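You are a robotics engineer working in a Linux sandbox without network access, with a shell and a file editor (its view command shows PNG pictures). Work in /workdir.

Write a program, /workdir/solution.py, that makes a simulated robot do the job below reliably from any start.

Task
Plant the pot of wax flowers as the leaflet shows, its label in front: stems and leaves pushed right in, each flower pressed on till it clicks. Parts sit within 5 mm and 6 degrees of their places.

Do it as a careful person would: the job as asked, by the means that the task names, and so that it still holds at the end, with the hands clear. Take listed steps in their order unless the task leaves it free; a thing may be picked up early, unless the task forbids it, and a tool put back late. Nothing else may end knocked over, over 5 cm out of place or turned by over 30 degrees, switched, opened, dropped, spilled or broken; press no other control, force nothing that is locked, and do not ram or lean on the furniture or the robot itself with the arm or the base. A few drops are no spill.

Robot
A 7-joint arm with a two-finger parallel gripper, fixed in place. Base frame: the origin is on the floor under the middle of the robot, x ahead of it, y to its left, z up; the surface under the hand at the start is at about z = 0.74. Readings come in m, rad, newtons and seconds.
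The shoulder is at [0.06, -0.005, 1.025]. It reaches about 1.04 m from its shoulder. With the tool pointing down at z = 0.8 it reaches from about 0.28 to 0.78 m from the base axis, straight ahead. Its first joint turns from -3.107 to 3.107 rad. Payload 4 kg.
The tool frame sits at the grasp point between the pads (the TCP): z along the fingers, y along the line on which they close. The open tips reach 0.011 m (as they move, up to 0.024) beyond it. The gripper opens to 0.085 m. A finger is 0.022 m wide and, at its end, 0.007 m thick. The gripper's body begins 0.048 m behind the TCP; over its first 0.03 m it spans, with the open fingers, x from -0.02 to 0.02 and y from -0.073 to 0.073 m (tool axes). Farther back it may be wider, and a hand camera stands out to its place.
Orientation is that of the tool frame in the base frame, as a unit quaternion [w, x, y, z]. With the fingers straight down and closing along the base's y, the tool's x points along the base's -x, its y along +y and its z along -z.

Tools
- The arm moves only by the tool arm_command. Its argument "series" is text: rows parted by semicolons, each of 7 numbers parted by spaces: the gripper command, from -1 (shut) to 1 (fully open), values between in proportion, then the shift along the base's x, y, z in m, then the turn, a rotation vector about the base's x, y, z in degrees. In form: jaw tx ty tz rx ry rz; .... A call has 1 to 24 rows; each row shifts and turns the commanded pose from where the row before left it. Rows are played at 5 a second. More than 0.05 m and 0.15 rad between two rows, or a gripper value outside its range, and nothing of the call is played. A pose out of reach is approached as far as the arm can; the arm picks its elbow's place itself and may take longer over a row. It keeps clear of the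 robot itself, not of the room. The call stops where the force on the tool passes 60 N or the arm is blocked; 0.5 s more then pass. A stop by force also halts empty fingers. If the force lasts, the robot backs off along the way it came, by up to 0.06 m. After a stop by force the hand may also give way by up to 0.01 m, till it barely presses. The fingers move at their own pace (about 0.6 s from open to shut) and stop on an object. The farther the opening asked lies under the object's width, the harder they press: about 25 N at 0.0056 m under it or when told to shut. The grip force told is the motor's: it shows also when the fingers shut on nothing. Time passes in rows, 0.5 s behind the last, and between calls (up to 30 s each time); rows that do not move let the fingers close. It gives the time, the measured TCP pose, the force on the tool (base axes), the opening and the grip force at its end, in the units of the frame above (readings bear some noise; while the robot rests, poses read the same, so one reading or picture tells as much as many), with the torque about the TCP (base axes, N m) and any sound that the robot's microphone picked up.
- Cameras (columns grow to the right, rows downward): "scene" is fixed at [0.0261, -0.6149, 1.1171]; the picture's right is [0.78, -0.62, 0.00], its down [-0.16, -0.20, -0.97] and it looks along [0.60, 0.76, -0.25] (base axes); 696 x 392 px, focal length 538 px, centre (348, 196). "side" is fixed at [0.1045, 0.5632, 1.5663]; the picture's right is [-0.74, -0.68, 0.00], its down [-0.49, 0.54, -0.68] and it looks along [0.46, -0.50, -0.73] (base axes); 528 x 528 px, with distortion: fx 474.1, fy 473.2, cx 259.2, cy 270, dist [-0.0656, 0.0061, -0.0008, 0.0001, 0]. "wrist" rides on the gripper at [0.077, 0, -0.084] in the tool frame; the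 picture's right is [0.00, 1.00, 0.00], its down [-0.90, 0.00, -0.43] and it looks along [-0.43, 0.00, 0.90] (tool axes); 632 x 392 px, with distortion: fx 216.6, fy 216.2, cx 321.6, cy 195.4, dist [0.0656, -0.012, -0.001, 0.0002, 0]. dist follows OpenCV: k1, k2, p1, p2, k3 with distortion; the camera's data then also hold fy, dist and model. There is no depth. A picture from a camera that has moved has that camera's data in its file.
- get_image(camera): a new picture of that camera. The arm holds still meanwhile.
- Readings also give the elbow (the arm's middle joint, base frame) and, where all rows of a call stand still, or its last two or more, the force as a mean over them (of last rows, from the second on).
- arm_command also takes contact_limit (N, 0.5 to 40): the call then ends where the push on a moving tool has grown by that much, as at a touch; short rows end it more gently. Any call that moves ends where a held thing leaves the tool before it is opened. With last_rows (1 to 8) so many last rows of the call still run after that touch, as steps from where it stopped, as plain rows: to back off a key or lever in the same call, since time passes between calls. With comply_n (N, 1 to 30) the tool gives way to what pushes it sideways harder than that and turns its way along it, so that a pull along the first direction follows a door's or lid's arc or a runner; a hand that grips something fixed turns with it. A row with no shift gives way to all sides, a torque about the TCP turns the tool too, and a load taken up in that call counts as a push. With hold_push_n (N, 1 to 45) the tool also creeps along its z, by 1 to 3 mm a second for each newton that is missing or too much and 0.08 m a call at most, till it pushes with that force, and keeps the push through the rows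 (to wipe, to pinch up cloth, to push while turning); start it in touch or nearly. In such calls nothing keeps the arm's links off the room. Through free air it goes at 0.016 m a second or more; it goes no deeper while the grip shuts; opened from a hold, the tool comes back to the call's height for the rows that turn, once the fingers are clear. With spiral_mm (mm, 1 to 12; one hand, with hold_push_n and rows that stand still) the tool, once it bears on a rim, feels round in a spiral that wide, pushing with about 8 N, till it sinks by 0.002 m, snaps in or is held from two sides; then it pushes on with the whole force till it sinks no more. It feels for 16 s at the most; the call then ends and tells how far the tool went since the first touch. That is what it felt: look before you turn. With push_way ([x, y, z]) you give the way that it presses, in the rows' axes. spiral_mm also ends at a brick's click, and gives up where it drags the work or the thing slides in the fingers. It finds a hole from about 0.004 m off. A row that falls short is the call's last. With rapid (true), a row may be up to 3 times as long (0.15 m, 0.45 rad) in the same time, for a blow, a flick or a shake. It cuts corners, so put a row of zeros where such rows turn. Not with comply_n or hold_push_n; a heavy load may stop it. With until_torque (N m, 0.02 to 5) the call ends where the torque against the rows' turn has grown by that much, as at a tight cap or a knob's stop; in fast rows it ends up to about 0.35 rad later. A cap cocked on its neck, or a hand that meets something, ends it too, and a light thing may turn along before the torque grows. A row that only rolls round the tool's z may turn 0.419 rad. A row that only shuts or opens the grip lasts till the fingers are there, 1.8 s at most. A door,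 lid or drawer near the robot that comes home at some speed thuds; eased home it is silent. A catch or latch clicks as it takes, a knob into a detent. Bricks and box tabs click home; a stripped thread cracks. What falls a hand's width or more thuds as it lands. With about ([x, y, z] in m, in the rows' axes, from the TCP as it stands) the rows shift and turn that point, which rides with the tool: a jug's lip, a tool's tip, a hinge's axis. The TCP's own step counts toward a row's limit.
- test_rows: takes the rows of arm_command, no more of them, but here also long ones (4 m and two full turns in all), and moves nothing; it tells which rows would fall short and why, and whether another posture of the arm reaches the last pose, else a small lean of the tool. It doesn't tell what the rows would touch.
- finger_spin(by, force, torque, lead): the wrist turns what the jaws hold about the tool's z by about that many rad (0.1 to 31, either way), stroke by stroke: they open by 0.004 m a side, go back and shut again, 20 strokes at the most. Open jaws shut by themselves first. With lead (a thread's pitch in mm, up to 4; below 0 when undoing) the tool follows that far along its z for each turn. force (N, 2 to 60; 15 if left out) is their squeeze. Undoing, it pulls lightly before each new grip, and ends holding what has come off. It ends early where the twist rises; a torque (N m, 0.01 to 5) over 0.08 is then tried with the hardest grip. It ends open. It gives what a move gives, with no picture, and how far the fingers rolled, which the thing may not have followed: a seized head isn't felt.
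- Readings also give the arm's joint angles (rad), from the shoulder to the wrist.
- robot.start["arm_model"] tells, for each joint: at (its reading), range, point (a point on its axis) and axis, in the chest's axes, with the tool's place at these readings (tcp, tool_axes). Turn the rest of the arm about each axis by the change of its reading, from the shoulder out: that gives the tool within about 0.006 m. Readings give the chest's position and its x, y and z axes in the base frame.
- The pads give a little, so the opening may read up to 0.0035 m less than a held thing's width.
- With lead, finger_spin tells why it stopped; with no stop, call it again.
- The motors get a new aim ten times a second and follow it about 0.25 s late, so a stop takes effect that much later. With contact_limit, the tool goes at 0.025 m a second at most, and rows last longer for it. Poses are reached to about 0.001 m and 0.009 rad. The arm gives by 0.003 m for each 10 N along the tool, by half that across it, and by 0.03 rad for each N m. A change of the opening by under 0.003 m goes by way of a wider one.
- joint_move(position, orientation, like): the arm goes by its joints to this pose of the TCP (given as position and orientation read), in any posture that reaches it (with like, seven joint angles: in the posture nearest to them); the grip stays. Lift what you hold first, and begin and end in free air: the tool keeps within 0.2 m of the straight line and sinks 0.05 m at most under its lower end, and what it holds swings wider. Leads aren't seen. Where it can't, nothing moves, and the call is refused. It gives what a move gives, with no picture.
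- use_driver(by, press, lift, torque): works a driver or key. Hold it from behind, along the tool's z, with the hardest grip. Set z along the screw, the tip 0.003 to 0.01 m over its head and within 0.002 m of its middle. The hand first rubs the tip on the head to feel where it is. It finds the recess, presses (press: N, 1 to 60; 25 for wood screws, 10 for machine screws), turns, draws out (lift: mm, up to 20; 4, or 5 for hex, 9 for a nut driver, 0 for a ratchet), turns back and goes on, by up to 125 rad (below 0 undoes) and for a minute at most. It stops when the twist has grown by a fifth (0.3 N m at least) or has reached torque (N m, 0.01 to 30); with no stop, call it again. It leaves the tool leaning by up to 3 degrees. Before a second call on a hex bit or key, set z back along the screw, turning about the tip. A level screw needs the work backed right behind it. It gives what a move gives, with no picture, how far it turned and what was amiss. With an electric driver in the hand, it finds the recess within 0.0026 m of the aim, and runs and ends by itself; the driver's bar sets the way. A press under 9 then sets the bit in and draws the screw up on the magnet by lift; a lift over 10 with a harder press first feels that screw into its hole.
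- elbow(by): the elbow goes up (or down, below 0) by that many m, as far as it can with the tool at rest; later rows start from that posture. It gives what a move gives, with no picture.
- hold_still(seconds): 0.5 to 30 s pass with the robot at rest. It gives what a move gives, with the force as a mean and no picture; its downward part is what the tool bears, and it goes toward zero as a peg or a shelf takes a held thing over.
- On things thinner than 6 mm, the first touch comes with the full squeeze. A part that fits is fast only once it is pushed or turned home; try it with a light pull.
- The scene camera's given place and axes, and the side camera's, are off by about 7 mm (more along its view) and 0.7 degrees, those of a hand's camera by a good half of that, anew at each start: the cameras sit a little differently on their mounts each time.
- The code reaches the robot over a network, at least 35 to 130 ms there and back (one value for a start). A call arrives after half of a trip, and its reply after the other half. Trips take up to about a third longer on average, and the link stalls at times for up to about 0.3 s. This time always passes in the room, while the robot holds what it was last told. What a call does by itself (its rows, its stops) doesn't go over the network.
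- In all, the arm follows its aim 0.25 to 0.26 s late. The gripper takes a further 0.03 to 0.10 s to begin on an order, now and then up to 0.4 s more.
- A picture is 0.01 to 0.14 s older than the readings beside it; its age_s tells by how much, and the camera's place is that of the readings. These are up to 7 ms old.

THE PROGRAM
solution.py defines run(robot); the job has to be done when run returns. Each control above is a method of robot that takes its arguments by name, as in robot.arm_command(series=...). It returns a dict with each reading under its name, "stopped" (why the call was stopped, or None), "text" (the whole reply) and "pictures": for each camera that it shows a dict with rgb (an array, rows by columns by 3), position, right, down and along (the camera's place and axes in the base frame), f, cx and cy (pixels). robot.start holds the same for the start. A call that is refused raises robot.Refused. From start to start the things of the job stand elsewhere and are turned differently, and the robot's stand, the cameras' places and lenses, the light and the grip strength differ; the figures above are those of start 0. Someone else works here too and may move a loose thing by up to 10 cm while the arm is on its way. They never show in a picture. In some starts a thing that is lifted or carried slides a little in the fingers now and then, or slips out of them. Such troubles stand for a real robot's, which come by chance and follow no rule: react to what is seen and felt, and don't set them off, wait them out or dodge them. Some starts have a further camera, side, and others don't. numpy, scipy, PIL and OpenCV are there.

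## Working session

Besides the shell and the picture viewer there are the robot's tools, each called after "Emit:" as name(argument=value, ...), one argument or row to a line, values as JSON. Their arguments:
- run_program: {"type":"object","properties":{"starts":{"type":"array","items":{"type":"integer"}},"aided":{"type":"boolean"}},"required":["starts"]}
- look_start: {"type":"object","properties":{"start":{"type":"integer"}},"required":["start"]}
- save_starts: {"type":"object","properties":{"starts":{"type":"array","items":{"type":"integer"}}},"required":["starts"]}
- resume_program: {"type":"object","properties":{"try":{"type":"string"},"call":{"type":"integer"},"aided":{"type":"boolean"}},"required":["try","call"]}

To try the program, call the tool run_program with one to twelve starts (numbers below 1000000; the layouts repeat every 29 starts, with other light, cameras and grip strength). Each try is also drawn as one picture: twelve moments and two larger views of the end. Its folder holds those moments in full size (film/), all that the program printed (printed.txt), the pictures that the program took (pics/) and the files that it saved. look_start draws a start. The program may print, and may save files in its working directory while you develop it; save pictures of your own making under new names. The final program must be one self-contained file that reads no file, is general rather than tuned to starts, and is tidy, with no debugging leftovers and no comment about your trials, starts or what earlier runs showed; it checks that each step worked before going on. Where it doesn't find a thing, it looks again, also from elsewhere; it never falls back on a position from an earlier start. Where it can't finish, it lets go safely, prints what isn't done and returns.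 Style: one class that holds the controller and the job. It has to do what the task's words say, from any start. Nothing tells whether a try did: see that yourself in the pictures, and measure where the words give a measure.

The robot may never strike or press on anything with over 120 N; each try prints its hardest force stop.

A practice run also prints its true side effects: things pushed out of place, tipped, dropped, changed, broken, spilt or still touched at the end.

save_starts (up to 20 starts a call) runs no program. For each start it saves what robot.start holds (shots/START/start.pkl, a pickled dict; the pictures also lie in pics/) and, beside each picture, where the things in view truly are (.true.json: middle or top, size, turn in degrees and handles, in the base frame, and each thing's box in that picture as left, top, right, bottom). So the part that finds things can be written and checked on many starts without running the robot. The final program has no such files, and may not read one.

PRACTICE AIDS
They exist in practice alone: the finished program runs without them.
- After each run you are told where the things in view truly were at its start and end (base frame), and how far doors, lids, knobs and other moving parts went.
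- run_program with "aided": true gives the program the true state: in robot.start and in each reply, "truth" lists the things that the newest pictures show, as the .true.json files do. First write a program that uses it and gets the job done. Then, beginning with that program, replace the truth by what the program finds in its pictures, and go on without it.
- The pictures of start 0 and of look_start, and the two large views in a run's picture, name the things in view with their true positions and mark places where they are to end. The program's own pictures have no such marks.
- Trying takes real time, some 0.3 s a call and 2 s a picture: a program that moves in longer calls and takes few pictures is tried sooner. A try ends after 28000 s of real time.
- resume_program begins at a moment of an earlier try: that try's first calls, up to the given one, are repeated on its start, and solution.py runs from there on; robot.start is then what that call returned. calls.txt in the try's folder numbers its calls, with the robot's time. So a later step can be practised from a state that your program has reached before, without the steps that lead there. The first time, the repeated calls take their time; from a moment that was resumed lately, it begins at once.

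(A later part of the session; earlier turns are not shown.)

```bash
cd /workdir && cat src/d_see.py
```

```text
    # ------------------------------------------------------------------ pictures

    def look(self):
        """A new picture from the wrist camera, freed of distortion."""
        picture = self.robot.get_image(camera="wrist")["pictures"]["wrist"]
        lens = np.array([[picture["f"], 0, picture["cx"]],
                         [0, picture.get("fy", picture["f"]), picture["cy"]], [0, 0, 1]], float)
        size = picture["rgb"].shape[1::-1]
        source = cv2.initUndistortRectifyMap(lens, np.array(picture.get("dist", np.zeros(5)), float),
                                             None, lens, size, cv2.CV_32FC1)
        rgb = cv2.remap(picture["rgb"].astype(np.float32), *source, cv2.INTER_CUBIC, borderMode=cv2.BORDER_REPLICATE)
        axes = frame(np.array(picture["along"], float), np.array(picture["down"], float))
        view = SimpleNamespace(rgb=np.maximum(rgb, 0), lens=lens, eye=np.array(picture["position"], float), axes=axes,
                               free=cv2.remap(np.ones(size[::-1], np.uint8), *source, cv2.INTER_NEAREST), maps={})
        for low, high in list(zip(*self.hand_boxes(self.state["width"])))[:12]:
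            self.blot(view, view.free, self.tcp + np.array(list(product(*zip(low, high)))) @ self.axes.T)
        return view

    def camera(self, view, mount=None):
        """Place and axes of the camera, corrected for how it sits on its mount."""
        mount = self.mount if mount is None else mount
        return view.eye + view.axes @ mount[:3], view.axes @ turn(mount[3:6])

    def project(self, view, points, mount=None):
        eye, axes = self.camera(view, mount)
        rays = (points - eye) @ (axes @ view.lens.T)
        return rays[..., :2] / np.maximum(rays[..., 2:], 0.002)

    def blot(self, view, mask, points, value=0):
        """Paints over the part of a mask in which a convex body appears."""
        cv2.fillConvexPoly(mask, cv2.convexHull(np.round(self.project(view, points)).astype(np.int32)), value)

    def flatten(self, view, picture, height):
        """A picture laid onto the plan's grid at this height over the table."""
        eye, axes = self.camera(view)
        origin = np.r_[self.corner, self.table + height] - eye
        mapping = view.lens @ axes.T @ np.column_stack([[0, CELL, 0], [CELL, 0, 0], origin])
        return cv2.warpPerspective(picture, mapping, (CELLS, CELLS), flags=cv2.INTER_LINEAR | cv2.WARP_INVERSE_MAP)

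    def shade(self, view, name):
        """How strongly each pixel shows a colour or a pattern."""
        if name not in view.maps:
            red, green, blue = cv2.split((view.rgb / self.white + 0.03).astype(np.float32))
            tint = np.log(red / green) + 1j * np.log(blue / green)
            light = np.log(red + green + blue)
            if name in TINTS:
                hue, strength = TINTS[name]
                off = np.abs(np.angle(tint * np.exp(-1j * hue)))
                shade = (ramp(off, 24 * DEG, 12 * DEG) * ramp(np.abs(tint) / strength, 0.3, 0.65)
                         * ramp(np.abs(tint) / strength, 2.2, 1.7))
            elif name in ("white head", "print"):
                grain = blur(np.minimum(np.abs(light - blur(light, 2)), 0.12) * ramp(np.abs(tint), 0.2, 0.13), 2)
                shade = ramp(grain, 0.012, 0.035) * ramp(blur(np.clip(tint.imag, -0.05, 0.1), 2), -0.01, 0.02)
            else:
                shade = {"green": (green - np.maximum(red, blue)) / (0.25 * green + 0.08),
                         "rim": (red - (green + blue) / 2) / 0.3, "light": light / 0.4,
                         "soil": ramp(light, 0.5, 0.2) * ramp(tint.real, 0.05, 0.15),
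                         "coloured": ramp(np.abs(tint), 0.1, 0.2), "table": ramp(np.abs(tint), 0.075, 0.055)}[name]
            view.maps[name] = shade.astype(np.float32)
        return view.maps[name]

    def consensus(self, views, pictures, height, quorum=1.5):
        """The mean of the views' pictures on the grid at this height; less where few views see it."""
        total, count = sum(self.flatten(view, cv2.merge([picture * view.free, view.free.astype(np.float32)]), height)
                           for view, picture in zip(views, pictures)).transpose(2, 0, 1)
        return total / np.maximum(count, quorum)

    def plan_of(self, views, name, height, quorum=1.5):
        return self.consensus(views, [self.shade(view, name) for view in views], height, quorum)

    def on_grid(self, cells, height):
        """The points that belong to these cells, at this height over the table."""
        cells = np.asarray(cells)
        return np.concatenate([self.corner + cells * CELL, np.full(cells.shape[:-1] + (1,), self.table + height)], -1)

    # ------------------------------------------------------------------ outlines

    @staticmethod
    def piece(shade, points, slack=0.0004, sign=1, facing=0):
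        """A convex piece of a body that stands out in a shade; its edge is true to within slack.

        With facing, only the edge toward (+1) or away from (-1) the camera shows.
        """
        return SimpleNamespace(shade=shade, points=np.vstack(points), slack=slack, sign=sign, facing=facing)

    def part_body(self, kind, foot, axis, across=None, hidden=0.0):
        """A part as convex pieces, less the length that is hidden at its foot."""
        def turned(*profile):
            return [circle(UP * along, UP, radius, 20) for along, radius in profile]

        length = LENGTH[kind]
        if family(kind) == "head":
            pieces = [self.piece("green", turned((0.0, BASE), (BASE_HEIGHT, BASE))),
                      self.piece(kind, turned(*PETAL_SHAPE[kind]), slack=0.002)]
        elif kind == "leaf":
            blade = [circle(np.zeros(3), way, 1.0, 24) * BLADE_SIZE + UP * BLADE_AT for way in np.eye(3)]
            pieces = [self.piece("green", turned((hidden, ROD), (BLADE_AT, ROD))),
                      self.piece("green", blade, slack=0.0008)]
        else:
            top = length - PEG
            pieces = [self.piece("green", turned((hidden, ROD), (top, ROD))),
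                      self.piece("green", turned((top - 0.019, ROD), (top - 0.012, COLLAR), (top, COLLAR))),
                      self.piece("green", turned((top, 0.0024), (length, 0.002)))]
        if across is None:
            across = UP if abs(axis[2]) < 0.9 else ACROSS
        return SimpleNamespace(pieces=pieces, place=foot, axes=frame(axis, across), solid=True)

    def pot_body(self, place, yaw, rings=True):
        """The edges of the pot's rim and of its sockets' rings."""
        pieces = [self.piece("rim", [circle(np.zeros(3), UP, RIM_OUTER, 90)], facing=-1),
                  self.piece("rim", [circle(np.zeros(3), UP, RIM_INNER, 90)], sign=-1, facing=1)]
        for bearing, distance, tilt in SOCKETS.values() if rings else ():
            axis = level(bearing) * np.sin(tilt) + UP * np.cos(tilt)
            pieces.append(self.piece("rim", [circle(level(bearing) * distance, axis, RING, 20)]))
        return SimpleNamespace(pieces=pieces, place=place, axes=turn(UP * yaw), solid=False)

    def outline(self, view, body):
        """For each piece, the visible stretch of the body's outline: points, pixels, outward normals."""
        eye = (self.camera(view)[0] - body.place) @ body.axes
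        hulls = []
        for piece in body.pieces:
            pixels = self.project(view, body.place + piece.points @ body.axes.T)
            order = cv2.convexHull(pixels.astype(np.float32), returnPoints=False)[:, 0]
            sides = pixels[np.roll(order, -1)] - pixels[order]
            lengths = np.linalg.norm(sides, axis=1) + 1e-9
            hulls.append((piece, piece.points[order], pixels[order], sides[:, ::-1] * [1, -1] / lengths[:, None],
                          lengths, np.linalg.norm(piece.points.mean(0) - eye)))
        for piece, corners, _, normals, lengths, distance in hulls:
            steps = np.arange(0, lengths.sum(), max(1.5, lengths.sum() / 160))
            side, share = np.divmod(np.interp(steps, np.r_[0, np.cumsum(lengths)], np.arange(len(lengths) + 1)), 1)
            side = side.astype(int)
            points = corners[side] + share[:, None] * (np.roll(corners, -1, 0) - corners)[side]
            pixels = self.project(view, body.place + points @ body.axes.T)
            shown = (sample(view.free, pixels) > 0.99) & (piece.facing * (points * (eye - points))[:, :2].sum(1) > -5e-4)
            for other, _, vertices, outward, _, other_distance in hulls if body.solid else ():
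                if other is not piece and (other.shade == piece.shade or other_distance < distance):
                    shown &= (pixels @ outward.T - (vertices * outward).sum(1)).max(1) > 1
            if shown.any():
                yield piece, points[shown], pixels[shown], normals[side[shown]], view.lens[0, 0] / distance

    def contrast(self, views, body, least=0.0):
        """Sums along a body's outline by how much the step in its shades (1 at most) exceeds least."""
        total = 0.0
        for view in views:
            for piece, _, pixels, normals, scale in self.outline(view, body):
                shade, span = self.shade(view, piece.shade), normals * (1 + piece.slack * scale)
                step = piece.sign * (sample(shade, pixels - span) - sample(shade, pixels + span))
                total += (np.tanh(2 * step) - least).sum()
        return total

    def edges(self, view, body, reach):
        """Seeks each outline point's edge within reach pixels: points, normals, edge pixels, precision."""
        for piece, points, pixels, normals, scale in self.outline(view, body):
            slack = 0.4 + piece.slack * scale
            offsets = np.arange(-reach - 2 * slack, reach + 2 * slack, 0.25)
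            line, span = pixels[:, None] + offsets[:, None] * normals[:, None], normals[:, None] * (0.4 + slack / 2)
            shade = self.shade(view, piece.shade)
            steps = piece.sign * (sample(shade, line - span) - sample(shade, line + span))
            best = (steps * (1 - 0.4 * (offsets / offsets[0]) ** 2)).argmax(1).clip(1, len(offsets) - 2)
            before, peak, after = (steps[np.arange(len(best)), best + k] for k in (-1, 0, 1))
            shift = offsets[best] + 0.125 * np.clip((after - before) / np.maximum(2 * peak - before - after, 1e-3), -4, 4)
            yield (points, normals, pixels + shift[:, None] * normals, np.full(len(best), slack),
                   ramp(peak, 0.05, 0.15) * (best > 1) * (best < len(offsets) - 2))

    def align(self, views, body, moves, reaches=(5, 2.5, 1.5, 1)):
        """Moves a body till its outline lies on the views' edges; gives the share of it that does.

        Each row of moves is a likely error: a shift, a turn and, optionally, a change of the mount.
        """
        moves = np.array([np.r_[move, np.zeros(12 - len(move))] for move in moves])
        start, values = (body.place, body.axes, self.mount), np.zeros(len(moves))

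        def posed(amounts):
            change = amounts @ moves
            return start[0] + change[:3], turn(change[3:6]) @ start[1], start[2] + change[6:]

        def misses(amounts):
            place, axes, mount = posed(amounts)
            return np.concatenate([((self.project(view, place + points @ axes.T, mount) - pixels) * normals).sum(1) / slack
                                   for view, (points, normals, pixels, slack, _) in found])

        for reach in reaches:
            found = [(view, list(self.edges(view, body, reach))) for view in views]
            found = [(view, [np.concatenate(column) for column in zip(*rows)]) for view, rows in found if rows]
            if not found:
                return 0.0
            sure = np.concatenate([columns[4] for _, columns in found])
            miss = misses(values)
            slopes = np.column_stack([misses(values + 0.01 * step) - miss for step in np.eye(len(values))]) / 0.01
            change = np.zeros(len(values))
            for width in np.geomspace(2 * reach, 0.8, 8):
                weighted = slopes.T * 0.25 * sure / (1 + ((miss + slopes @ change) / width) ** 2) ** 2
                change = -np.linalg.solve(weighted @ slopes + np.eye(len(values)), weighted @ miss + values)
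            values = values + change
            body.place, body.axes, self.mount = posed(values)
        return (sure * (np.abs(misses(values)) < 1.5)).sum() / (len(sure) + 5)

    def without(self, view, things):
        """A view in which these spheres are masked."""
        free = view.free.copy()
        eye, axes = self.camera(view)
        depths = (things[:, :3] - eye) @ axes[:, 2]
        for pixel, radius, depth in zip(self.project(view, things[:, :3]), things[:, 3], depths):
            if depth > 0.01:
                cv2.circle(free, np.round(pixel).astype(int).tolist(), int(2.5 + radius * view.lens[0, 0] / depth), 0, -1)
        return SimpleNamespace(**{**vars(view), "free": free})

    # ------------------------------------------------------------------- the pot

    def spot_pot(self, views):
        """Where a dark disc with a clay rim shows best on the grid, or None."""
        soil, clay = (self.plan_of(views, name, POT_HEIGHT) for name in ("soil", "clay"))
        score = ((ring_mean(soil, 0, 0.05) - ring_mean(soil, 0.066, 0.08))
                 * (ring_mean(clay, 0.052, 0.06) - ring_mean(clay, 0.066, 0.08) / 2))
        cell = np.unravel_index(score.argmax(), score.shape)
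        self.debug("pot score", score.max(), np.where(np.hypot(*(np.mgrid[:CELLS, :CELLS] - np.reshape(cell, (2, 1, 1)))) > 25, score, 0).max())
        return self.on_grid(cell, POT_HEIGHT) if score.max() > 0.1 else None

    def label_score(self, views, place, yaw):
        """Above 0 if the label is on the side that this yaw takes for the front, below if opposite."""
        score = 0.0
        for view, side in product(views, (1, -1)):
            outward = np.array([side * level(yaw + bearing * DEG) for bearing in range(-105, -74, 6)] * 3)
            wall = place + outward * 0.049 - np.outer(np.repeat([0.038, 0.045, 0.052], 6), UP)
            rays, pixels = self.camera(view)[0] - wall, self.project(view, wall)
            shown = ((rays * outward).sum(1) > 0.65 * rays[:, 2]) & (sample(view.free, pixels) > 0.99)
            score += side * (shown * (0.5 - sample(self.shade(view, "coloured"), pixels))).mean()
        return score

    # ------------------------------------------------------- finding things on the table

    def orient(self, views, bearing):
        """Centres the grid on a bearing and takes the table's colour there as neutral."""
        middle = np.r_[self.shoulder[:2], self.table] + 0.5 * level(bearing)
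        self.corner = middle[:2] - CELL * CELLS / 2
        points = np.vstack([circle(middle, UP, radius, 150) for radius in (0.05, 0.1, 0.15, 0.2)])
        colours = np.vstack([np.column_stack([sample(layer, self.project(view, points))
                                              for layer in (*cv2.split(view.rgb), view.free)]) for view in views])
        colours = colours[colours[:, 3] > 0.99, :3] + 1
        self.white = np.median(colours[:, 1]) * np.median(colours / colours[:, 1:2], axis=0)
        for view in views:
            view.maps.clear()

    def rectangle(self, plan, depth, width, bearings, behind):
        """The rectangle that stands out best in a plan: its score, its bearing, the middle of its near side."""
        rows, columns, found = int(depth / CELL), int(width / CELL), []
        for bearing in bearings:
            mapping = cv2.getRotationMatrix2D((CELLS / 2, CELLS / 2), -bearing / DEG, 1)
            turned = cv2.warpAffine(plan, mapping, plan.shape)
            inside, whole = (cv2.boxFilter(turned, -1, (columns + 2 * rim, rows + rim + rim * behind),
                                           anchor=(columns // 2 + rim, rim), normalize=False) for rim in (0, 10))
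            rim_area = (columns + 20) * (rows + 10 + 10 * behind) - rows * columns
            score = inside / (rows * columns) - (whole - inside) / rim_area
            row, column = np.unravel_index(score.argmax(), score.shape)
            cell = (cv2.invertAffineTransform(mapping) @ [column, row - 0.5, 1])[::-1]
            found.append((score.max(), bearing, self.on_grid(cell, 0)))
        return max(found, key=lambda candidate: candidate[0])

    def map_furniture(self, views):
        """Finds the leaflet, the holder and the boxes, and where the table is bare."""
        def sheet(corner, sides, counts):
            shares = np.mgrid[0:1:counts[0] * 1j, 0:1:counts[1] * 1j].reshape(2, -1).T
            return corner + shares @ np.array(sides)

        width, depth, height = LEAFLET
        score, bearing, front = self.rectangle(ramp(self.plan_of(views, "print", 0.008), 0.1, 0.5), 0.042, width,
                                               self.outward(self.pot) + np.arange(-40, 41, 2) * DEG, behind=False)
        self.debug("leaflet", score, bearing, front)
        side = level(bearing + np.pi / 2) * width
        leaflet = sheet(front + 0.014 * level(bearing) - side / 2, [side, depth * level(bearing) + height * UP], (36, 28))

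        width, depth, height = HOLDER
        score = min(score, (found := self.rectangle(self.plan_of(views, "wood", height), depth, width,
                                                    np.arange(0, 180, 3) * DEG, behind=True))[0])
        self.debug("holder", *found)
        if score < 0.35:
            raise Setback("the leaflet and the stem holder were not both seen")
        side, back = level(found[1] + np.pi / 2) * (width - 0.01), level(found[1]) * (depth - 0.01)
        holder = sheet(found[2] + 0.005 * level(found[1]) - side / 2 + (height - 0.006) * UP, [side, back], (18, 10))

        table = self.plan_of(views, "table", 0)
        boxes = (self.plan_of(views, "coloured", BOX_HEIGHT, quorum=0.5) > 0.7) & (table < 0.6)
        known = cKDTree(np.vstack([holder, circle(self.pot, UP, 0.05, 20)])[:, :2])
        boxes[boxes] = known.query(self.on_grid(np.argwhere(boxes), 0)[:, :2])[0] > 0.06
        boxes = cv2.morphologyEx(boxes.astype(np.uint8), cv2.MORPH_OPEN, disc(0.02))
        boxes = cv2.morphologyEx(cv2.morphologyEx(boxes, cv2.MORPH_CLOSE, disc(0.02)), cv2.MORPH_OPEN, disc(0.035))
        walls = np.argwhere(boxes > cv2.erode(boxes, disc(CELL)))[::3]
        solids = np.vstack([leaflet, holder, holder - 0.016 * UP,
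                            self.on_grid(np.argwhere(boxes[::4, ::4]) * 4, BOX_HEIGHT - 0.006)]
                           + [self.on_grid(walls, lower) for lower in np.arange(BOX_HEIGHT - 0.006, 0, -0.018)])
        self.furniture = np.c_[solids, np.full(len(solids), 0.006)]
        self.leaflet, self.holder = leaflet, holder
        self.bare = self.on_grid(np.argwhere(cv2.erode((table > 0.6).astype(np.uint8), disc(0.045))[::5, ::5]) * 5, 0)
        self.boxes = boxes

    def over_holder(self, point):
        return np.linalg.norm(self.holder[:, :2] - point[:2], axis=1).min() < 0.01

    def body_of(self, part):
        """A loose part's body, less what is inside the holder."""
        sunk = self.table + HOLDER[2] - part.foot[2] if part.axis[2] > 0.95 and self.over_holder(part.foot) else 0.0
        return self.part_body(part.kind, part.foot, part.axis, hidden=max(sunk, 0.0))

    def clear_of(self, views, part):
        """The views with all masked that could hide a loose part or be taken for it."""
        things = [self.spheres(other.kind, other.foot, other.axis) for other in self.loose if other is not part]
        things += [self.spheres(step[0], *self.seat(*step)) for step in self.planted]
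        views = [self.without(view, np.vstack(things + [np.empty((0, 4))])) for view in views]
        if max(part.foot[2], part.foot[2] + part.axis[2] * LENGTH[part.kind]) < self.pot[2] - 0.02:
            for view in views:
                self.blot(view, view.free, self.pot_hull())
        return views

    def pot_hull(self):
        return np.vstack([circle(self.pot - UP * depth, UP, radius, 24)
                          for depth, radius in ((0, 0.062), (0.016, 0.062), (POT_HEIGHT, 0.046))])

    def refine(self, part, views, doubt=0.003):
        """Fits a loose part to views; a steady one keeps to its rest. Gives the share of its outline seen."""
        body = self.body_of(part)
        middle = part.axis * LENGTH[part.kind] / 2
        turns = [body.axes[:, 0], body.axes[:, 1]]
        if not part.steady:
            shifts, amount = SHIFTS, 0.15 if family(part.kind) == "head" else 0.08
        elif family(part.kind) == "head":
            shifts, turns, amount = SHIFTS[:2], [], 0.0
        else:
            shifts, turns, amount = (SHIFTS[:2], turns, 0.015) if part.axis[2] > 0.9 else (SHIFTS[:2], [UP], 0.04)
        support = self.align(views, body, [*shifts * doubt, *(amount * np.r_[np.cross(middle, way), way] for way in turns)])
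        part.foot, part.axis = body.place, body.axes[:, 2]
        return support

    def come_to_rest(self, part):
        """Marks a part as steady if it stands or lies squarely, and puts it exactly so."""
        length, head = LENGTH[part.kind], family(part.kind) == "head"
        middle = part.foot + part.axis * length / 2
        floor = self.table + self.over_holder(part.foot) * (HOLDER[2] if head else HOLDER_FLOOR)
        if part.axis[2] > (0.9 if head else 0.98) and abs(middle[2] - length / 2 - floor) < 0.008:
            part.axis, part.steady = UP if head else part.axis, True
            part.foot = np.r_[(middle - part.axis * length / 2)[:2], floor]
        elif not head and abs(part.axis[2]) * length < 0.012 and middle[2] < self.table + 0.011:
            part.axis = unit(unit(part.axis * [1, 1, 0]) + UP * (part.kind != "leaf") * (COLLAR - ROD) / length)
            part.foot, part.steady = np.r_[middle[:2], self.table + 0.005] - part.axis * length / 2, True

    def turn_head(self, part, views):
        """Finds which way a head points, by trying it all round about the middle of its petals."""
        middle = part.foot + part.axis * GRIP_AT[part.kind] * 0.9
        axes = [UP, -UP] + [way for tilt in range(25, 160, 22)
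                            for way in circle(UP * np.cos(tilt * DEG), UP, np.sin(tilt * DEG), int(15 * np.sin(tilt * DEG)) + 2)]
        part.axis = max(axes, key=lambda axis: self.contrast(
            views, self.part_body(part.kind, middle - axis * GRIP_AT[part.kind] * 0.9, axis), 0.25))
        part.foot, part.steady = middle - part.axis * GRIP_AT[part.kind] * 0.9, False
        self.refine(part, views)

    def find_head(self, views, kind):
        """Adds the head of this kind to the loose parts, if the views show it."""
        views = [self.without(view, np.empty((0, 4))) for view in views]
        for view in views:
            wall = np.ones_like(view.free)
            self.blot(view, wall, self.pot_hull())
            self.blot(view, wall, circle(self.pot, UP, RIM_INNER - 0.004, 24), 1)
            view.free &= wall
            self.blot(view, view.free, self.leaflet - 0.012 * UP)
        beside = 1 - cv2.dilate(self.boxes, disc(0.02))
        peaks = []
        for height in np.arange(0.018, 0.2, 0.012):
            plan = self.plan_of(views, kind, height, quorum=2)
            score = (ring_mean(plan, 0, 0.015) - ring_mean(plan, 0.027, 0.036)) * beside
            cell = np.unravel_index(score.argmax(), score.shape)
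            peaks.append((score.max() - 0.5 * height, self.on_grid(cell, height)))
        score, middle = max(peaks, key=lambda peak: peak[0])
        part = SimpleNamespace(kind=kind, foot=middle - UP * GRIP_AT[kind] * 0.9, axis=UP, steady=False, views=[])
        views = self.clear_of(views, part)
        self.turn_head(part, views)
        self.come_to_rest(part)
        support = self.refine(part, views)
        self.debug(kind, score, support)
        if score > 0.25 and support > 0.3:
            self.loose.append(part)

    def longest_line(self, points, random):
        """The two ends of the longest unbroken straight run among points."""
        best, ends = 0.0, None
        for first in points[random.integers(len(points), size=250)]:
            rays = points - first
            reach = np.linalg.norm(rays, axis=1)
            rays, reach = rays[reach < 0.16], reach[reach < 0.16]
            if not (reach > 0.035).any():
                continue
            way = unit(random.choice(rays[reach > 0.035]))
            along = rays @ way
            along = np.sort(along[reach ** 2 - along ** 2 < 0.0035 ** 2])
            run = max(np.split(along, np.flatnonzero(np.diff(along) > 0.014) + 1), key=np.ptp)
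            score = len(np.unique(run // 0.004)) + 0.01 * len(run)
            if score > best:
                best, ends = score, first + np.outer(run[[0, -1]], way)
        return ends if best > 9 else None

    def find_rods(self, views, kinds):
        """Adds those of these stems and leaves to the loose parts that the views show."""
        greens = [cv2.morphologyEx(ramp(self.shade(view, "green"), 0.15, 0.4), cv2.MORPH_TOPHAT, np.ones((31, 31)))
                  for view in views]
        points = np.vstack([self.on_grid(np.argwhere(self.consensus(views, greens, height, 2) > 0.55), height)
                            for height in np.arange(0.005, 0.21, 0.004)])
        points = points[cKDTree(self.leaflet).query(points)[0] > 0.015]
        random, kinds = np.random.default_rng(0), list(kinds)
        for _ in range(20):
            if not kinds or not len(points):
                break
            masked = self.clear_of(views, SimpleNamespace(kind="leaf", foot=self.pot, axis=UP))
            seen = [sample(view.free, self.project(view, points)) for view in masked]
            votes = sum(share * sample(green, self.project(view, points)) for view, green, share in zip(views, greens, seen))
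            points = points[votes > 0.55 * np.maximum(sum(seen), 2)]
            ends = self.longest_line(points, random) if len(points) else None
            if ends is None:
                break
            tries = []
            for kind, (low, top) in product(set(kinds), (ends, ends[::-1])):
                axis = unit(top - low)
                part = SimpleNamespace(kind=kind, foot=top - axis * LENGTH[kind], axis=axis, steady=False, views=[])
                clear = self.clear_of(views, part)
                self.refine(part, clear, 0.006)
                if min(part.foot[2], (part.foot + part.axis * LENGTH[kind])[2]) > self.table - 0.01:
                    self.come_to_rest(part)
                    support = self.refine(part, clear)
                    tries.append((self.contrast(clear, self.body_of(part), 0.4), support, part))
            gain, support, part = max(tries, key=lambda one: one[0], default=(0, 0, None))
            self.debug("rod", ends, [(t[2].kind, round(float(t[0])), round(t[1], 2)) for t in tries])
            if gain > 20 and support > 0.5:
                self.loose.append(part)
                kinds.remove(part.kind)
            else:
                along = np.clip((points - ends[0]) @ unit(ends[1] - ends[0]), 0, np.linalg.norm(ends[1] - ends[0]))
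                points = points[np.linalg.norm(points - ends[0] - np.outer(along, unit(ends[1] - ends[0])), axis=1) > 0.005]
```

```bash
cd /workdir && cat src/e_job.py
```

```text
    # ------------------------------------------------------------------ handling

    def rise(self, height, way=UP):
        """Backs out along a straight line, also when a first try is cut short."""
        goal = self.tcp + way * height
        if not self.slide(goal, step=0.015):
            self.slide(goal, step=0.015)

    def check_grip(self):
        if self.state["width"] < 0.4 * WIDTH[family(self.held.kind)]:
            kind, self.held = self.held.kind, None
            raise Setback(f"the {kind} is not in the hand")

    def pick(self, part, way):
        """Takes a loose part, looking at it again all the way down."""
        self.grip(way.opening)
        self.travel(way.joints)
        for back in (0.035, 0.008):
            self.track(part)
            taken = self.skewed(part, way.hold.at, way.skew)
            place, axes = self.tool_pose(way.hold, taken.foot, taken.axis, way.across)
            self.settle(place + UP * back, axes)
        lying = part.axis[2] < 0.9
        self.slide(place - UP * 0.003 * lying, axes, step=0.003, contact_limit=2.5)
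        if self.tcp[2] - place[2] > 0.005:
            part.steady = False
            raise Setback(f"the fingers met something above the {part.kind}")
        self.track(part)
        taken = self.skewed(part, way.hold.at, way.skew)
        hold = SimpleNamespace(kind=part.kind, at=way.hold.at, axis=unit(taken.axis @ self.axes * [1, 0, 1]),
                               foot=(taken.foot - self.tcp) @ self.axes * [1, 0, 1])
        self.grip(0.0)
        self.loose = [other for other in self.loose if other is not part]
        self.held = hold
        self.check_grip()
        self.remember_hold()
        self.rise(0.075)
        self.check_grip()

    def set_down(self, rest):
        """Lays the held part on the table."""
        hold = self.held
        way = self.easiest(self.reaches(hold, rest.foot, rest.axis, self.obstacles()))
        self.travel(way.joints)
        self.check_grip()
        place, axes = self.tool_pose(hold, rest.foot, rest.axis, way.across)
        self.slide(place + UP * 0.02, axes, step=0.01, contact_limit=3)
        self.slide(place - UP * 0.012, axes, step=0.003, contact_limit=2)
        self.check_grip()
        self.held = None
        self.grip(max(TAKING[family(hold.kind)], self.state["width"] + 0.012))
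        self.rise(0.075)
        self.loose.append(rest)

    def hover(self, name):
        """Brings the held part over its seat, first high enough to find the pot again."""
        way = self.easiest(self.fittings(self.held, name))
        self.travel(self.lifted(way.joints, 0.06))
        self.check_grip()
        self.track_pot()
        self.track_hold()
        way = self.easiest(self.fittings(self.held, name))
        self.travel(way.joints)
        self.check_grip()
        return way

    def press(self, place, axes, way, force, beyond=0.004):
        """Pushes along -way toward a pose till it meets that force; tells how far short it is."""
        self.slide(place - way * beyond, axes, step=0.004, contact_limit=force)
        self.check_grip()
        return (self.tcp - place) @ way

    def insert(self, name):
        """Sets the held stem or leaf into its socket and lets go."""
        kind = self.held.kind
        way = self.hover(name)
        short = LEAF_SHORT if kind == "leaf" else 0.0
        for miss in NUDGES:
            for gap in (0.015, 0.005):
                self.track_pot()
                self.track_hold()
                foot, axis = self.seat(kind, name)
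                place, axes = self.tool_pose(self.held, foot, axis, way.across)
                place += frame(axis, way.across) @ miss
                self.settle(place + axis * (SOCKET_DEPTH + gap), axes)
            for force in (3, 5):
                left = self.press(place + axis * short, axes, axis, force, beyond=0.0 if short else 0.004)
                if left < 0.004:
                    break
            if left < 0.004 and self.is_inside(name):
                break
            self.slide(place + axis * (SOCKET_DEPTH + 0.02), axes, step=0.01)
        else:
            raise Setback(f"the {kind} did not find its socket")
        if not short:
            self.press(place, axes, axis, 8, beyond=0.008)
        self.held = None
        self.grip(LEAVING[family(kind)])
        self.planted.append((kind, name))
        if short:
            self.rise(0.04, -self.axes[:, 2])
        self.rise(way.back - short, axis)
        return unit(np.cross(axis, way.across))

    def crown(self, name):
        """Presses the held head onto its stem till it clicks, and lets go."""
        kind = self.held.kind
        way = self.hover(name)
        for miss in NUDGES:
            self.track_pot()
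            self.track_hold()
            foot, axis = self.seat(kind, name)
            place, axes = self.tool_pose(self.held, self.stem_top(name) - axis * PEG, axis, way.across)
            place += frame(axis, way.across) @ miss
            self.settle(place + axis * (PEG + 0.005), axes)
            clicks = self.clicks
            for force in (4, 8, 14):
                if self.press(place, axes, axis, force, beyond=0.008) > 0.003 or self.clicks > clicks:
                    break
            if self.clicks > clicks:
                break
            self.slide(place + axis * way.back, axes, step=0.01)
        else:
            raise Setback(f"the {kind} did not click")
        place, axes = self.tool_pose(self.held, foot, axis, way.across)
        self.slide(place + axis * ((self.tcp - place) @ axis), axes)
        self.held = None
        self.grip(LEAVING["head"])
        self.planted.append((kind, name))
        self.rise(way.back, axis)

    def square(self, name, normal):
        """Pinches a leaf's blade, turns it in its socket to face the front, and pushes it home."""
        for _ in range(4):
            foot, axis = self.seat("leaf", name)
            front = level(self.pot_yaw - np.pi / 2)
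            normal = normal * np.sign(normal @ front)
            error = np.arctan2(np.cross(normal, front) @ axis, normal @ front)
            things, ways = self.obstacles(("leaf", name)), []
            for lean, share, side in product((0, 10, 20, -10), (0, 0.25, 0.5), (1, -1)):
                along = -np.array([np.sin(lean * DEG), 0.0, np.cos(lean * DEG)])
                hold = SimpleNamespace(kind="leaf", foot=UP * 0.018 - along * 0.104, axis=along)
                opening = 0.02 + 0.022 * abs(np.sin(share * error))
                first, last = (self.approaches(hold, foot, axis, [side * across], axis,
                                               [(back, width) for back in (0.0, 0.02, 0.04, 0.075)],
                                               things, foot + axis * 0.1)
                               for across, width in ((turn(axis * share * error) @ normal, opening), (front, 0.018)))
                for way, end in product(first, last):
                    if np.abs(way.joints - end.joints).max() < 2:
                        way.cost += end.cost + 0.02 * abs(lean) + 3 * abs(share * error)
                        way.opening, way.end = opening, end.across
                        ways.append(way)
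            way = self.easiest(ways)
            self.grip(way.opening)
            self.travel(way.joints)
            place, axes = self.tool_pose(way.hold, foot, axis, way.across)
            self.settle(place + axis * 0.04, axes)
            self.slide(place, axes, step=0.005, contact_limit=4)
            self.grip(0.0)
            self.debug("pinched", name, error)
            place, axes = self.tool_pose(way.hold, foot, axis, way.end)
            self.slide(place + axis * ((self.tcp - place) @ axis), axes)
            self.slide(place - axis * 0.018, axes, step=0.003, contact_limit=4)
            self.debug("pushed", name, (self.tcp - place) @ axis)
            self.grip(0.018)
            self.rise(0.06, axis)
            normal = self.blade_normal(name)
            if abs(normal @ front) > np.cos(3 * DEG):
                return
        raise Setback(f"the {name} leaf does not face the front")

    def move_pot(self, amount, shift):
        """Turns and shifts the empty pot on the table with the fingertips pressed on its soil."""
        self.grip(0.078)
        over = UP * (self.finger_reach(self.opening) - SOIL_DEPTH)
        things, ways = self.obstacles(), []
        things = things[np.linalg.norm(things[:, :2] - self.pot[:2], axis=1) > RIM_OUTER]
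        for side, wrist in product((1, -1), repeat=2):
            axes = frame(-UP, level(self.pot_yaw + side * np.pi / 2))
            joints = self.inverse(self.pot + over + UP * 0.05, axes, wrist)
            room = min(self.clearance(self.pot + over + shift * share, turn(UP * amount * share) @ axes,
                                      self.opening, things) for share in np.linspace(0, 1, 8))
            if joints is not None and abs(joints[6] + amount) < 2.9 and room > 0:
                ways.append(SimpleNamespace(cost=4 * max(0, 1 - room / 0.02), joints=joints, axes=axes))
        way = self.easiest(ways)
        self.travel(way.joints)
        self.track_pot()
        self.settle(self.pot + over + UP * 0.008, way.axes)
        self.slide(self.pot + over - UP * 0.004, way.axes, step=0.003, contact_limit=3)
        count = int(max(abs(amount) / 0.17, np.linalg.norm(shift) / 0.005)) + 1
        self.command([np.zeros(6)] * 4 + [np.r_[shift, UP * amount] / count] * count, hold_push_n=22)
        self.grip(0.085)
        self.rise(0.07)
        self.pot, self.pot_yaw = self.pot + shift, self.pot_yaw + amount
        self.measure_pot()

    # ------------------------------------------------------------------- the job

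    def make_room(self):
        """Moves leaves away from the pot while that is still empty and can itself give way."""
        for leaf in [part for part in self.loose if part.kind == "leaf"]:
            away = (self.pot - leaf.foot - leaf.axis * GRIP_AT["leaf"]) * [1, 1, 0]
            for within in (0.13, 0.1):
                if np.linalg.norm(away) > within:
                    break
                try:
                    if within < 0.13:
                        self.move_pot(0.0, unit(away) * 0.04)
                    self.move_aside(leaf, "left")
                    break
                except Setback as trouble:
                    print(f"leaf: {trouble}")

    def face_label(self, home):
        """Turns the pot where it stood till its label faces the robot."""
        for _ in range(6):
            error = wrap(np.arctan2(self.pot[1], self.pot[0]) - np.pi / 2 - self.pot_yaw)
            shift = home - self.pot
            if abs(error) < 6 * DEG and np.linalg.norm(shift) < 0.02:
                return
            self.move_pot(np.clip(1.06 * error, -110 * DEG, 110 * DEG), shift * (np.linalg.norm(shift) > 0.02))
        raise Setback("the pot could not be turned")

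    def move_aside(self, part, name):
        way, rest = self.plan_detour(part, name)
        self.pick(part, way)
        self.set_down(rest)

    def choose(self, kind, name):
        """The loose part of this kind that is handiest for this socket."""
        if not any(part.kind == kind for part in self.loose):
            self.search(kind)
        return min((part for part in self.loose if part.kind == kind),
                   key=lambda part: np.linalg.norm(part.foot - self.socket(name)[0]) + (not part.steady))

    def carry_out(self, kind, name):
        """One try at a step: fits the part, or lays it where it can be taken better."""
        part = self.choose(kind, name)
        way = self.plan(part, name)
        if way is None:
            return self.move_aside(part, name)
        self.pick(part, way)
        if family(kind) == "head":
            self.crown(name)
        else:
            normal = self.insert(name)
            if kind == "leaf":
                self.square(name, normal)
        self.verify(kind, name)

    def let_go(self, name):
        """Gets clear of the work and lays down whatever is still in the hand."""
        if self.tcp[2] < self.table + 0.25:
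            self.rise(0.06)
        if self.held is not None:
            self.check_grip()
            part = SimpleNamespace(kind=self.held.kind, axis=UP)
            for rest in self.resting_places(part, name, self.tcp):
                if self.reaches(self.held, rest.foot, rest.axis, self.obstacles()):
                    return self.set_down(rest)

    def work(self):
        self.survey()
        home = self.pot
        self.make_room()
        self.face_label(home)
        for step in STEPS:
            for _ in range(8):
                try:
                    self.let_go(step[1]) if self.held is not None else None
                    self.carry_out(*step)
                except Setback as trouble:
                    print(f"{step[0]}, {step[1]}: {trouble}")
                    self.debug("setback", trouble)
                    self.rise(0.05)
                if step in self.planted:
                    break
            else:
                raise Setback(f"the {step[0]} could not be fitted")
        self.travel(self.lifted(self.joints, 0.1))
```

```bash
cd /workdir && cat dev/off.py dev/data.py dev/tp.py dev/aid4.py; ls runs
```

```text
import sys,pickle,time; sys.path.insert(0,'/workdir/dev')
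from data import *
np.set_printoptions(precision=4,suppress=True,linewidth=200)
import os
for f in ('a_head','b_arm','c_plan','d_see'):
    pass
exec(compile(''.join(open(f'/workdir/src/{f}.py').read() for f in ('a_head','b_arm','c_plan','d_see')),'all','exec'))
NAMES={'red rose head':'red head','pink peony head':'pink head','orange succulent head':'orange head','blue blossom head':'blue head','white daisy head':'white head','leaf pick':'leaf'}
START=pickle.load(open('/workdir/shots/0/start.pkl','rb'))
class Rob:
    start=START
    def get_image(s,camera): return {'pictures':{'wrist':dict(s.m,rgb=rgb(s.m))},'text':''}
class Off(Florist):
    def __init__(s): super().__init__(Rob())
    def at(s,m):
        s.robot.m=m; s.state=dict(s.state,position=m['tcp'],orientation=np.roll(Rotation.from_matrix(m['R']).as_quat(),1),width=m['width'])
    def view(s,m):
        s.at(m); v=s.look(); v.m=m; return v
    D={}
    def debug(s,*a): s.dbg=a; s.D[a[0]]=a[1:]
    def prep(s,S):
        V=[s.view(m) for m in S]; pot=[t for t in truths(S) if 'clay' in t['name']][0]; s.tp=np.r_[pot['centre'][:2],0.8133]; s.ty=pot['yaw']*DEG
        s.orient(V,s.outward(s.tp))
        return V
    def draw(s,v,bodies,half=(60,50),sc=4,at=None,gain=1.):
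        c=s.project(v,at if at is not None else bodies[0].place+bodies[0].axes@np.vstack([p.points for p in bodies[0].pieces]).mean(0)).round()+.5
        im=np.ascontiguousarray(crop(v.rgb*gain,*c,2*half[0],2*half[1],sc).clip(0,255).astype(np.uint8))
        for b in bodies:
            for pc,_,px,_,_ in s.outline(v,b):
                for q in (px-c+half)*sc-.5: cv2.circle(im,q.round().astype(int).tolist(),1,(255,0,255) if pc.shade=='green' else (0,255,255),-1)
        return im
def truths(ms):
    T={}
    for m in ms:
        for t in m['truth']: T[(t['name'],tuple(t['centre']))]=dict(t,kind=NAMES.get(t['name'],t['name']))
    return list(T.values())
R25=['025_start%d'%i for i in (60,63,65,66,69,72,75,77,82,84)]
R24=['024_start%d'%i for i in (32,44,51,57)]
R17=['016_start0','016_start1']+['017_start%d'%i for i in (2,6,10,18,24)]
R26=['026_start%d'%i for i in (3,4,5,9,12,13,15,16,18,19,22,28)]
import pickle,glob,cv2,re,numpy as np
def load(run):
    r=f'/workdir/runs/{run}'
    M=pickle.load(open(r+'/meta.pkl','rb')); F=sorted(glob.glob(r+'/pics/*wrist.png'),key=lambda f:int(f.split('/')[-1].split('_')[0]))[1:]
    for m,f in zip(M,F): m['file']=f; m['run']=run
    return M
def rgb(m): return cv2.imread(m['file'])[:,:,::-1].copy()
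def sel(M,pat): return [m for m in M if re.search(pat,m['tag'])]
def tile(ims,cols,out='/workdir/pics/a.png'):
    h=max(i.shape[0] for i in ims); w=max(i.shape[1] for i in ims)
    ims=[cv2.copyMakeBorder(np.ascontiguousarray(i if i.ndim==3 else np.dstack([i]*3)).astype(np.uint8),0,h-i.shape[0]+2,0,w-i.shape[1]+2,0) for i in ims]
    while len(ims)%cols: ims.append(ims[0]*0)
    cv2.imwrite(out,np.vstack([np.hstack(ims[r:r+cols]) for r in range(0,len(ims),cols)])[:,:,::-1])
def crop(im,x,y,w,h,sc):
    return cv2.resize(cv2.getRectSubPix(im,(w,h),(float(x),float(y))),None,fx=sc,fy=sc,interpolation=cv2.INTER_CUBIC)
exec(open('dev/off.py').read())
from multiprocessing import Pool
cv2.setNumThreads(1)
def job(a):
    r,tag=a; t0=time.time(); M=load(r); S=sel(M,tag); s=Off(); V=s.prep(S); out=[]; dbg=[]
    s.debug=lambda *a:dbg.append(a)
    b=s.pot_body(s.spot_pot(V),0,False); a=s.align(V,b,[*SHIFTS*0.005,*MOUNT_ERRORS]); s.pot=b.place; s.pot_yaw=s.ty; s.planted=list(S[0]['planted'])
    s.map_furniture(V)
    for k in LENGTH:
        if 'head' in k: s.find_head(V,k)
    s.find_rods(V,[k for k,n in STEPS if 'head' not in k and (k,n) not in s.planted])
    T=[t for t in truths(S) if t['kind'] in LENGTH and not any(np.linalg.norm(t['centre']-s.seat(*st)[0]-s.seat(*st)[1]*LENGTH[st[0]]/2)<0.008 for st in s.planted)]
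    E=[]; used=[]
    for t in T:
        L=[p for p in s.loose if p.kind==t['kind']]; c=lambda p:p.foot+p.axis*LENGTH[p.kind]/2
        p=min(L,key=lambda p:np.linalg.norm(c(p)-t['centre']),default=None)
        if p is None or np.linalg.norm(c(p)-t['centre'])>0.012: out.append('MISS %s %s tilt %d'%(t['kind'],t['centre'],t['tilt'])); continue
        used.append(id(p)); e=np.linalg.norm(c(p)-t['centre'])*1000; dt=np.degrees(np.arccos(np.clip(p.axis[2],-1,1)))-t['tilt']; E.append(e)
        if e>3 or abs(dt)>8 or not p.steady and '026' in r: out.append('%s e %s tilt %d dt %.0f %s'%(t['kind'],((c(p)-t['centre'])*1000).round(),t['tilt'],dt,p.steady))
    for p in s.loose:
        if id(p) not in used: out.append('FALSE %s %s %s'%(p.kind,(p.foot+p.axis*LENGTH[p.kind]/2).round(3),p.axis.round(2)))
    hs=np.array([d[1:] for d in dbg if 'head' in d[0]])
    pickle.dump((dbg,s.loose),open('/tmp/dbg_%s.pkl'%r,'wb'))
    return '%s n %d/%d mean %.1f heads %s rods %d %.0fs | '%(r[4:],len(E),len(T),np.mean(E),hs.min(0).round(2),sum(d[0]=='rod' for d in dbg),time.time()-t0)+'; '.join(out)
if __name__=='__main__':
    J=([(r,'^survey') for r in R26] if 'a' in sys.argv[1] else [])+([(r,'resurvey') for r in R25] if 'b' in sys.argv[1] else [])
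    for l in Pool(os.cpu_count()).imap(job,J): print(l)
import pickle,builtins,time,traceback,inspect
_log=open('log.txt','w')
def log(*a): builtins.print(*a,file=_log,flush=True)
print=log
np.set_printoptions(precision=4,suppress=True,linewidth=200)
NAMES={'red rose head':'red head','pink peony head':'pink head','orange succulent head':'orange head','blue blossom head':'blue head','white daisy head':'white head','leaf pick':'leaf'}
class Aided(Florist):
    meta=[]
    def snap(s,tag):
        o=s.robot.get_image(camera='wrist'); p=dict(o['pictures']['wrist']); p.pop('rgb')
        p.update(tag=tag,tcp=s.tcp,R=s.axes,width=s.state['width'],truth=o.get('truth'),t=o.get('time_s'),held=s.held and vars(s.held).copy(),pot=s.pot,yaw=s.pot_yaw,planted=list(s.planted))
        s.meta.append(p); pickle.dump(s.meta,open('meta.pkl','wb'))
        if 'heard' in o['text']: log('   pic',[l for l in o['text'].split('\n') if 'heard' in l])
        for t in o['truth']:
            if 'clay' in t['name']:
                c=np.r_[t['centre'][:2],0.8125]
                if s.pot is not None and np.linalg.norm(c-s.pot)>0.004: log('  !! POT MOVED',tag,c-s.pot,t['yaw']-s.pot_yaw/DEG)
                s.pot=c; s.pot_yaw=t['yaw']*DEG
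        return o['truth']
    def part(s,t):
        k=NAMES.get(t['name'],t['name'])
        if k not in LENGTH: return None
        a=turn(level(t['yaw']*DEG)*t['tilt']*DEG)@UP if t['tilt']>5 else UP
        if k!='leaf' and t['tilt']>20 or k=='leaf' and (abs(t['tilt']-90)>3 or t['centre'][2]>0.748): log('  ODD POSE',t); raise RuntimeError('odd pose')
        c=np.array(t['centre'])
        return SimpleNamespace(kind=k,foot=c-a*LENGTH[k]/2,axis=a,steady=True)
    def take(s,r):
        super().take(r); st=s.state['stopped']
        if st and 'as was asked' not in st: log('  !! stop',s.state['time_s'],st[:90])
        if 'heard' in s.state['text']: log('  ',s.state['time_s'],[l for l in s.state['text'].split('\n') if 'heard' in l],s.state['ft_force'])
    def swing(s,g):
        super().swing(g)
        if np.abs(s.joints-g).max()>0.2: log('  !! posture off',g,s.joints)
    def things(s,T,k): return [t for t in T if NAMES.get(t['name'],t['name'])==k]
    def remember_hold(s): s.inhand('gripped')
    def track_hold(s): s.inhand('hold')
    def is_inside(s,name): s.inhand('inside'); return True
    def inhand(s,tag):
        h=s.held; T=s.snap(tag+' '+h.kind); c=s.tcp+s.axes@(h.foot+h.axis*LENGTH[h.kind]/2); L=s.things(T,h.kind)
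        if not L: log('  !! not in view',tag); return
        t=min(L,key=lambda t:np.linalg.norm(t['centre']-c)); d=s.axes.T@(t['centre']-c)*1000; dt=t['tilt']-np.degrees(np.arccos(min(1,(s.axes@h.axis)[2])))
        log('  ','!! SLID' if np.linalg.norm(d)>3 or abs(dt)>3 else '',tag,s.state['time_s'],d.round(1),'dtilt %.1f'%dt,'w',s.state['width'],t if np.linalg.norm(d)>15 else '')
    def track_pot(s):
        if inspect.stack()[1].function=='move_pot': s.snap('potturn')
    def stem_top(s,name):
        st=stem_step(name)[0]; m,a=s.socket(name); P=m-a*0.015; c=min((np.array(t['centre']) for t in s.things(s.meta[-1]['truth'],st)),key=lambda c:np.linalg.norm(np.cross(c-P,a)))
        n=P+unit(c-P)*(LENGTH[st]-0.015); log('  top off',((n-P-a*(LENGTH[st]-0.015))*1000).round(1)); return n
    def track(s,part):
        T=s.snap('track '+part.kind); L=[t for t in s.things(T,part.kind) if np.linalg.norm(t['centre'][:2]-s.pot[:2])>0.06]
        if not L: log('  !! unseen'); s.loose=[o for o in s.loose if o is not part]; raise Setback('unseen')
        n=s.part(min(L,key=lambda t:np.linalg.norm(t['centre']-part.foot-part.axis*LENGTH[part.kind]/2))); d=np.linalg.norm(n.foot-part.foot); da=np.linalg.norm(n.axis-part.axis)
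        if d>0.003: log('  !! MOVED',part.kind,s.state['time_s'],n.foot-part.foot,n.axis,part.axis)
        part.foot,part.axis=n.foot,n.axis
        if d>0.008 or da>0.15: raise Setback('moved')
    def sweep(s,tag='survey'):
        pot=[t for t in s.robot.start['truth'] if 'clay' in t['name']][0]['centre']; mid=s.outward(pot)
        T={}; sg=1 if s.joints[0]<mid else -1
        s.grip(0.006)
        for a,r,h,p in [(a,0.6,0,87) for a in (-42,-14,14,42)]+[(a,0.55,180,104) for a in (39,13,-13,-39)]+[(a,0.66,180,86) for a in (-42,-14,14,42)]:
            a=mid+sg*a*DEG; ok=s.viewpoint(np.r_[s.shoulder[:2],s.table]+level(a)*r,0.42,a+h*DEG,p*DEG)
            if not ok: log('no view',a,r)
            for t in s.snap(tag): T[(t['name'],tuple(t['centre']))]=t
        return list(T.values())
    def search(s,kind):
        T=[t for t in s.things(s.sweep(),kind) if not any(np.linalg.norm(t['centre']-s.seat(*st)[0]-s.seat(*st)[1]*LENGTH[kind]/2)<0.008 for st in s.planted if st[0]==kind)]; log('  search',T)
        for t in T:
            c=np.array(t['centre'])
            for h in (180,250,110,40):
                if s.viewpoint(c,0.2,s.outward(c)+h*DEG,(90 if h==180 else 55)*DEG): s.snap('dropped '+kind)
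        s.loose+=[s.part(t) for t in T]
        if not T: raise RuntimeError('lost')
    def survey(s):
        F=[np.empty((0,4))]; C=[]
        for t in s.sweep():
            p=s.part(t)
            if p: s.loose.append(p); C.append(t['centre'][:2])
            elif 'clay' not in t['name']:
                X,Y=np.meshgrid(np.linspace(-1,1,int(t['size'][0]/.012))*(t['size'][0]/2-.005),np.linspace(-1,1,int(t['size'][1]/.012))*(t['size'][1]/2-.005))
                P=np.c_[X.ravel(),Y.ravel(),0*X.ravel()]; H=np.full(len(P),t['size'][2]-.005)
                if 'leaflet' in t['name']: H=(P[:,1]/t['size'][1]+.5)*t['size'][2]
                P=P@turn(UP*t['yaw']*DEG).T+np.r_[t['centre'][:2],0.74]
                for z in (0,.025,.05,.075):
                    k=(H>z)&((z==0)|((abs(X.ravel())>X.max()-.001)|(abs(Y.ravel())>Y.max()-.001))&('leaflet' not in t['name'])); F.append(np.c_[P[k]+np.outer(H[k]-z,UP),np.full(k.sum(),.006)])
        s.furniture=np.vstack(F); log(len(s.loose),'parts',len(s.furniture))
        from scipy.spatial import Delaunay
        G=np.mgrid[-1:1:0.015,-1:1:0.015].reshape(2,-1).T; H=G[Delaunay(C).find_simplex(G)>=0]; G=G[(cKDTree(H).query(G)[0]<0.09)&(np.hypot(*G.T)>0.42)&(G[:,1]>np.min(C,0)[1])]; s.bare=np.c_[G,np.full(len(G),0.74)]
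        for h,p in ((250,55),(180,60),(110,55),(40,60)):
            if s.viewpoint(s.pot,0.18,s.outward(s.pot)+h*DEG,p*DEG): s.snap('cal')
    def measure_pot(s): s.snap('cal'); log('pot',s.pot,'err',wrap(np.arctan2(s.pot[1],s.pot[0])-np.pi/2-s.pot_yaw)/DEG)
    def state_of(s,k,name,tag):
        foot,a=s.seat(k,name); c=foot+a*LENGTH[k]/2; L=s.things(s.snap(tag+' '+k),k)
        if not L: log('  ',tag,'unseen'); return
        t=min(L,key=lambda t:np.linalg.norm(t['centre']-c)); log('  ',tag,(frame(a,level(s.pot_yaw+SOCKETS[name][0]+np.pi/2)).T@(t['centre']-c)*1000).round(1),'tilt',t['tilt'],'yaw %.0f'%(wrap(2*(t['yaw']*DEG-s.pot_yaw))/2/DEG),s.state['time_s'],'w',s.state['width']); return t
    def verify(s,k,name): s.state_of(k,name,'placed')
    def blade_normal(s,name):
        t=s.state_of('leaf',name,'blade'); a=s.socket(name)[1]; return unit(np.cross(a,np.cross(level(t['yaw']*DEG+np.pi/2),a)))
    def debug(s,tag,*a):
        log('  ',tag,*a)
        if tag in('pinched','pushed'): s.state_of('leaf',a[0],tag)
    def pick(s,part,w):
        log(part.kind,'t',s.state['time_s'],'lean %.0f'%(np.arctan2(-w.hold.axis[0],-w.hold.axis[2])/DEG),'at %.3f skew %.0f room %.1f cost %.1f'%(w.hold.at,w.skew/DEG,w.room*1000,w.cost),w.joints.round(2)); super().pick(part,w); s.inhand('lifted')
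    def set_down(s,r): log('  set down',r.foot,r.axis); super().set_down(r)
    def hover(s,name):
        w=super().hover(name); log('  fit',name,'room %.1f cost %.1f'%(w.room*1000,w.cost),w.joints.round(2),'spin %.0f'%(wrap(np.arctan2(w.across[1],w.across[0])-s.pot_yaw)/DEG)); return w
    def press(s,p,R,a,F,**k):
        e0=s.tcp-p+(s.axes-R)@s.held.foot; r=super().press(p,R,a,F,**k); e=s.tcp-p+(s.axes-R)@s.held.foot; f=frame(a,R[:,1]); log('  press',F,(e0@f*1000).round(1),(e@f*1000).round(1),s.state['ft_force'],bool(s.state['stopped'])); return r
    def square(s,name,n): s.state_of('leaf',name,'released'); super().square(name,n)

def run(robot):
  s=Aided(robot); rng=np.random.default_rng(int(abs(robot.start['position'][0])*1e4))
  try:
    s.survey(); log('surveyed',s.state['time_s'])
    if DROP:
        s.face_label(s.pot); s.carry_out(*STEPS[0]); s.carry_out(*STEPS[3])
        heads=[k for k in LENGTH if 'head' in k]; kinds=['medium stem',rng.choice(['short stem','medium stem']),'leaf']+list(rng.choice(heads,3,replace=False)); gone=[]
        for k in kinds:
          try:
            L=[p for p in s.loose if p.kind==k]; p=L[rng.integers(len(L))]; f0=p.foot.copy(); w=s.plan(p,'back left' if k!='leaf' else 'left') or s.plan_detour(p,'left')[0]
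            s.pick(p,w); u=rng.uniform(0.1,1.0); g=s.tcp+(s.pot-s.tcp)*[u,u,0]; g[2]=max(s.tcp[2],0.74+0.2*u+LENGTH[k]*0.7+0.03); s.slide(np.r_[s.tcp[:2],g[2]]); s.slide(g); s.held=None; s.grip(0.07); s.rise(0.04); gone.append(k)
          except Exception as e: log('skip',k,repr(e)); s.held=None; s.grip(0.07); s.rise(0.08)
        T=s.sweep('resurvey')
        for t in T:
            k=NAMES.get(t['name'],t['name']); c=np.array(t['centre'])
            if k in gone and not any(np.linalg.norm(c-p.foot-p.axis*LENGTH[k]/2)<0.004 for p in s.loose) and not any(np.linalg.norm(c-s.seat(*st)[0]-s.seat(*st)[1]*LENGTH[k]/2)<0.008 for st in s.planted):
                log('DROPPED',t)
                for h,p in ((250,55),(180,80),(110,55),(30,55)):
                    try:
                        if s.viewpoint(c,0.24,s.outward(c)+h*DEG,p*DEG): s.snap('dropped %s %.3f %.3f'%(k,c[0],c[1]))
                    except Setback as e: log(e)
    log('done',s.state['time_s'])
  except Exception: log(traceback.format_exc())
DROP=False
003_start6
004_start0
005_start0
006_start0
007_start0
008_start0
009_start0
009_start29
010_start0
011_start0
012_start0
013_start0
014_start0
015_start0
016_start0
016_start1
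017_start1
017_start10
017_start18
017_start2
017_start24
017_start6
018_start0
018_start1
018_start2
019_start10
020_start10
021_start10
022_start10
023_start32
023_start44
023_start51
023_start57
024_start32
024_start44
024_start51
024_start57
025_start60
025_start63
025_start65
025_start66
025_start69
025_start72
025_start75
025_start77
025_start82
025_start84
026_start12
026_start13
026_start15
026_start16
026_start18
026_start19
026_start22
026_start28
026_start3
026_start4
026_start5
026_start9
```

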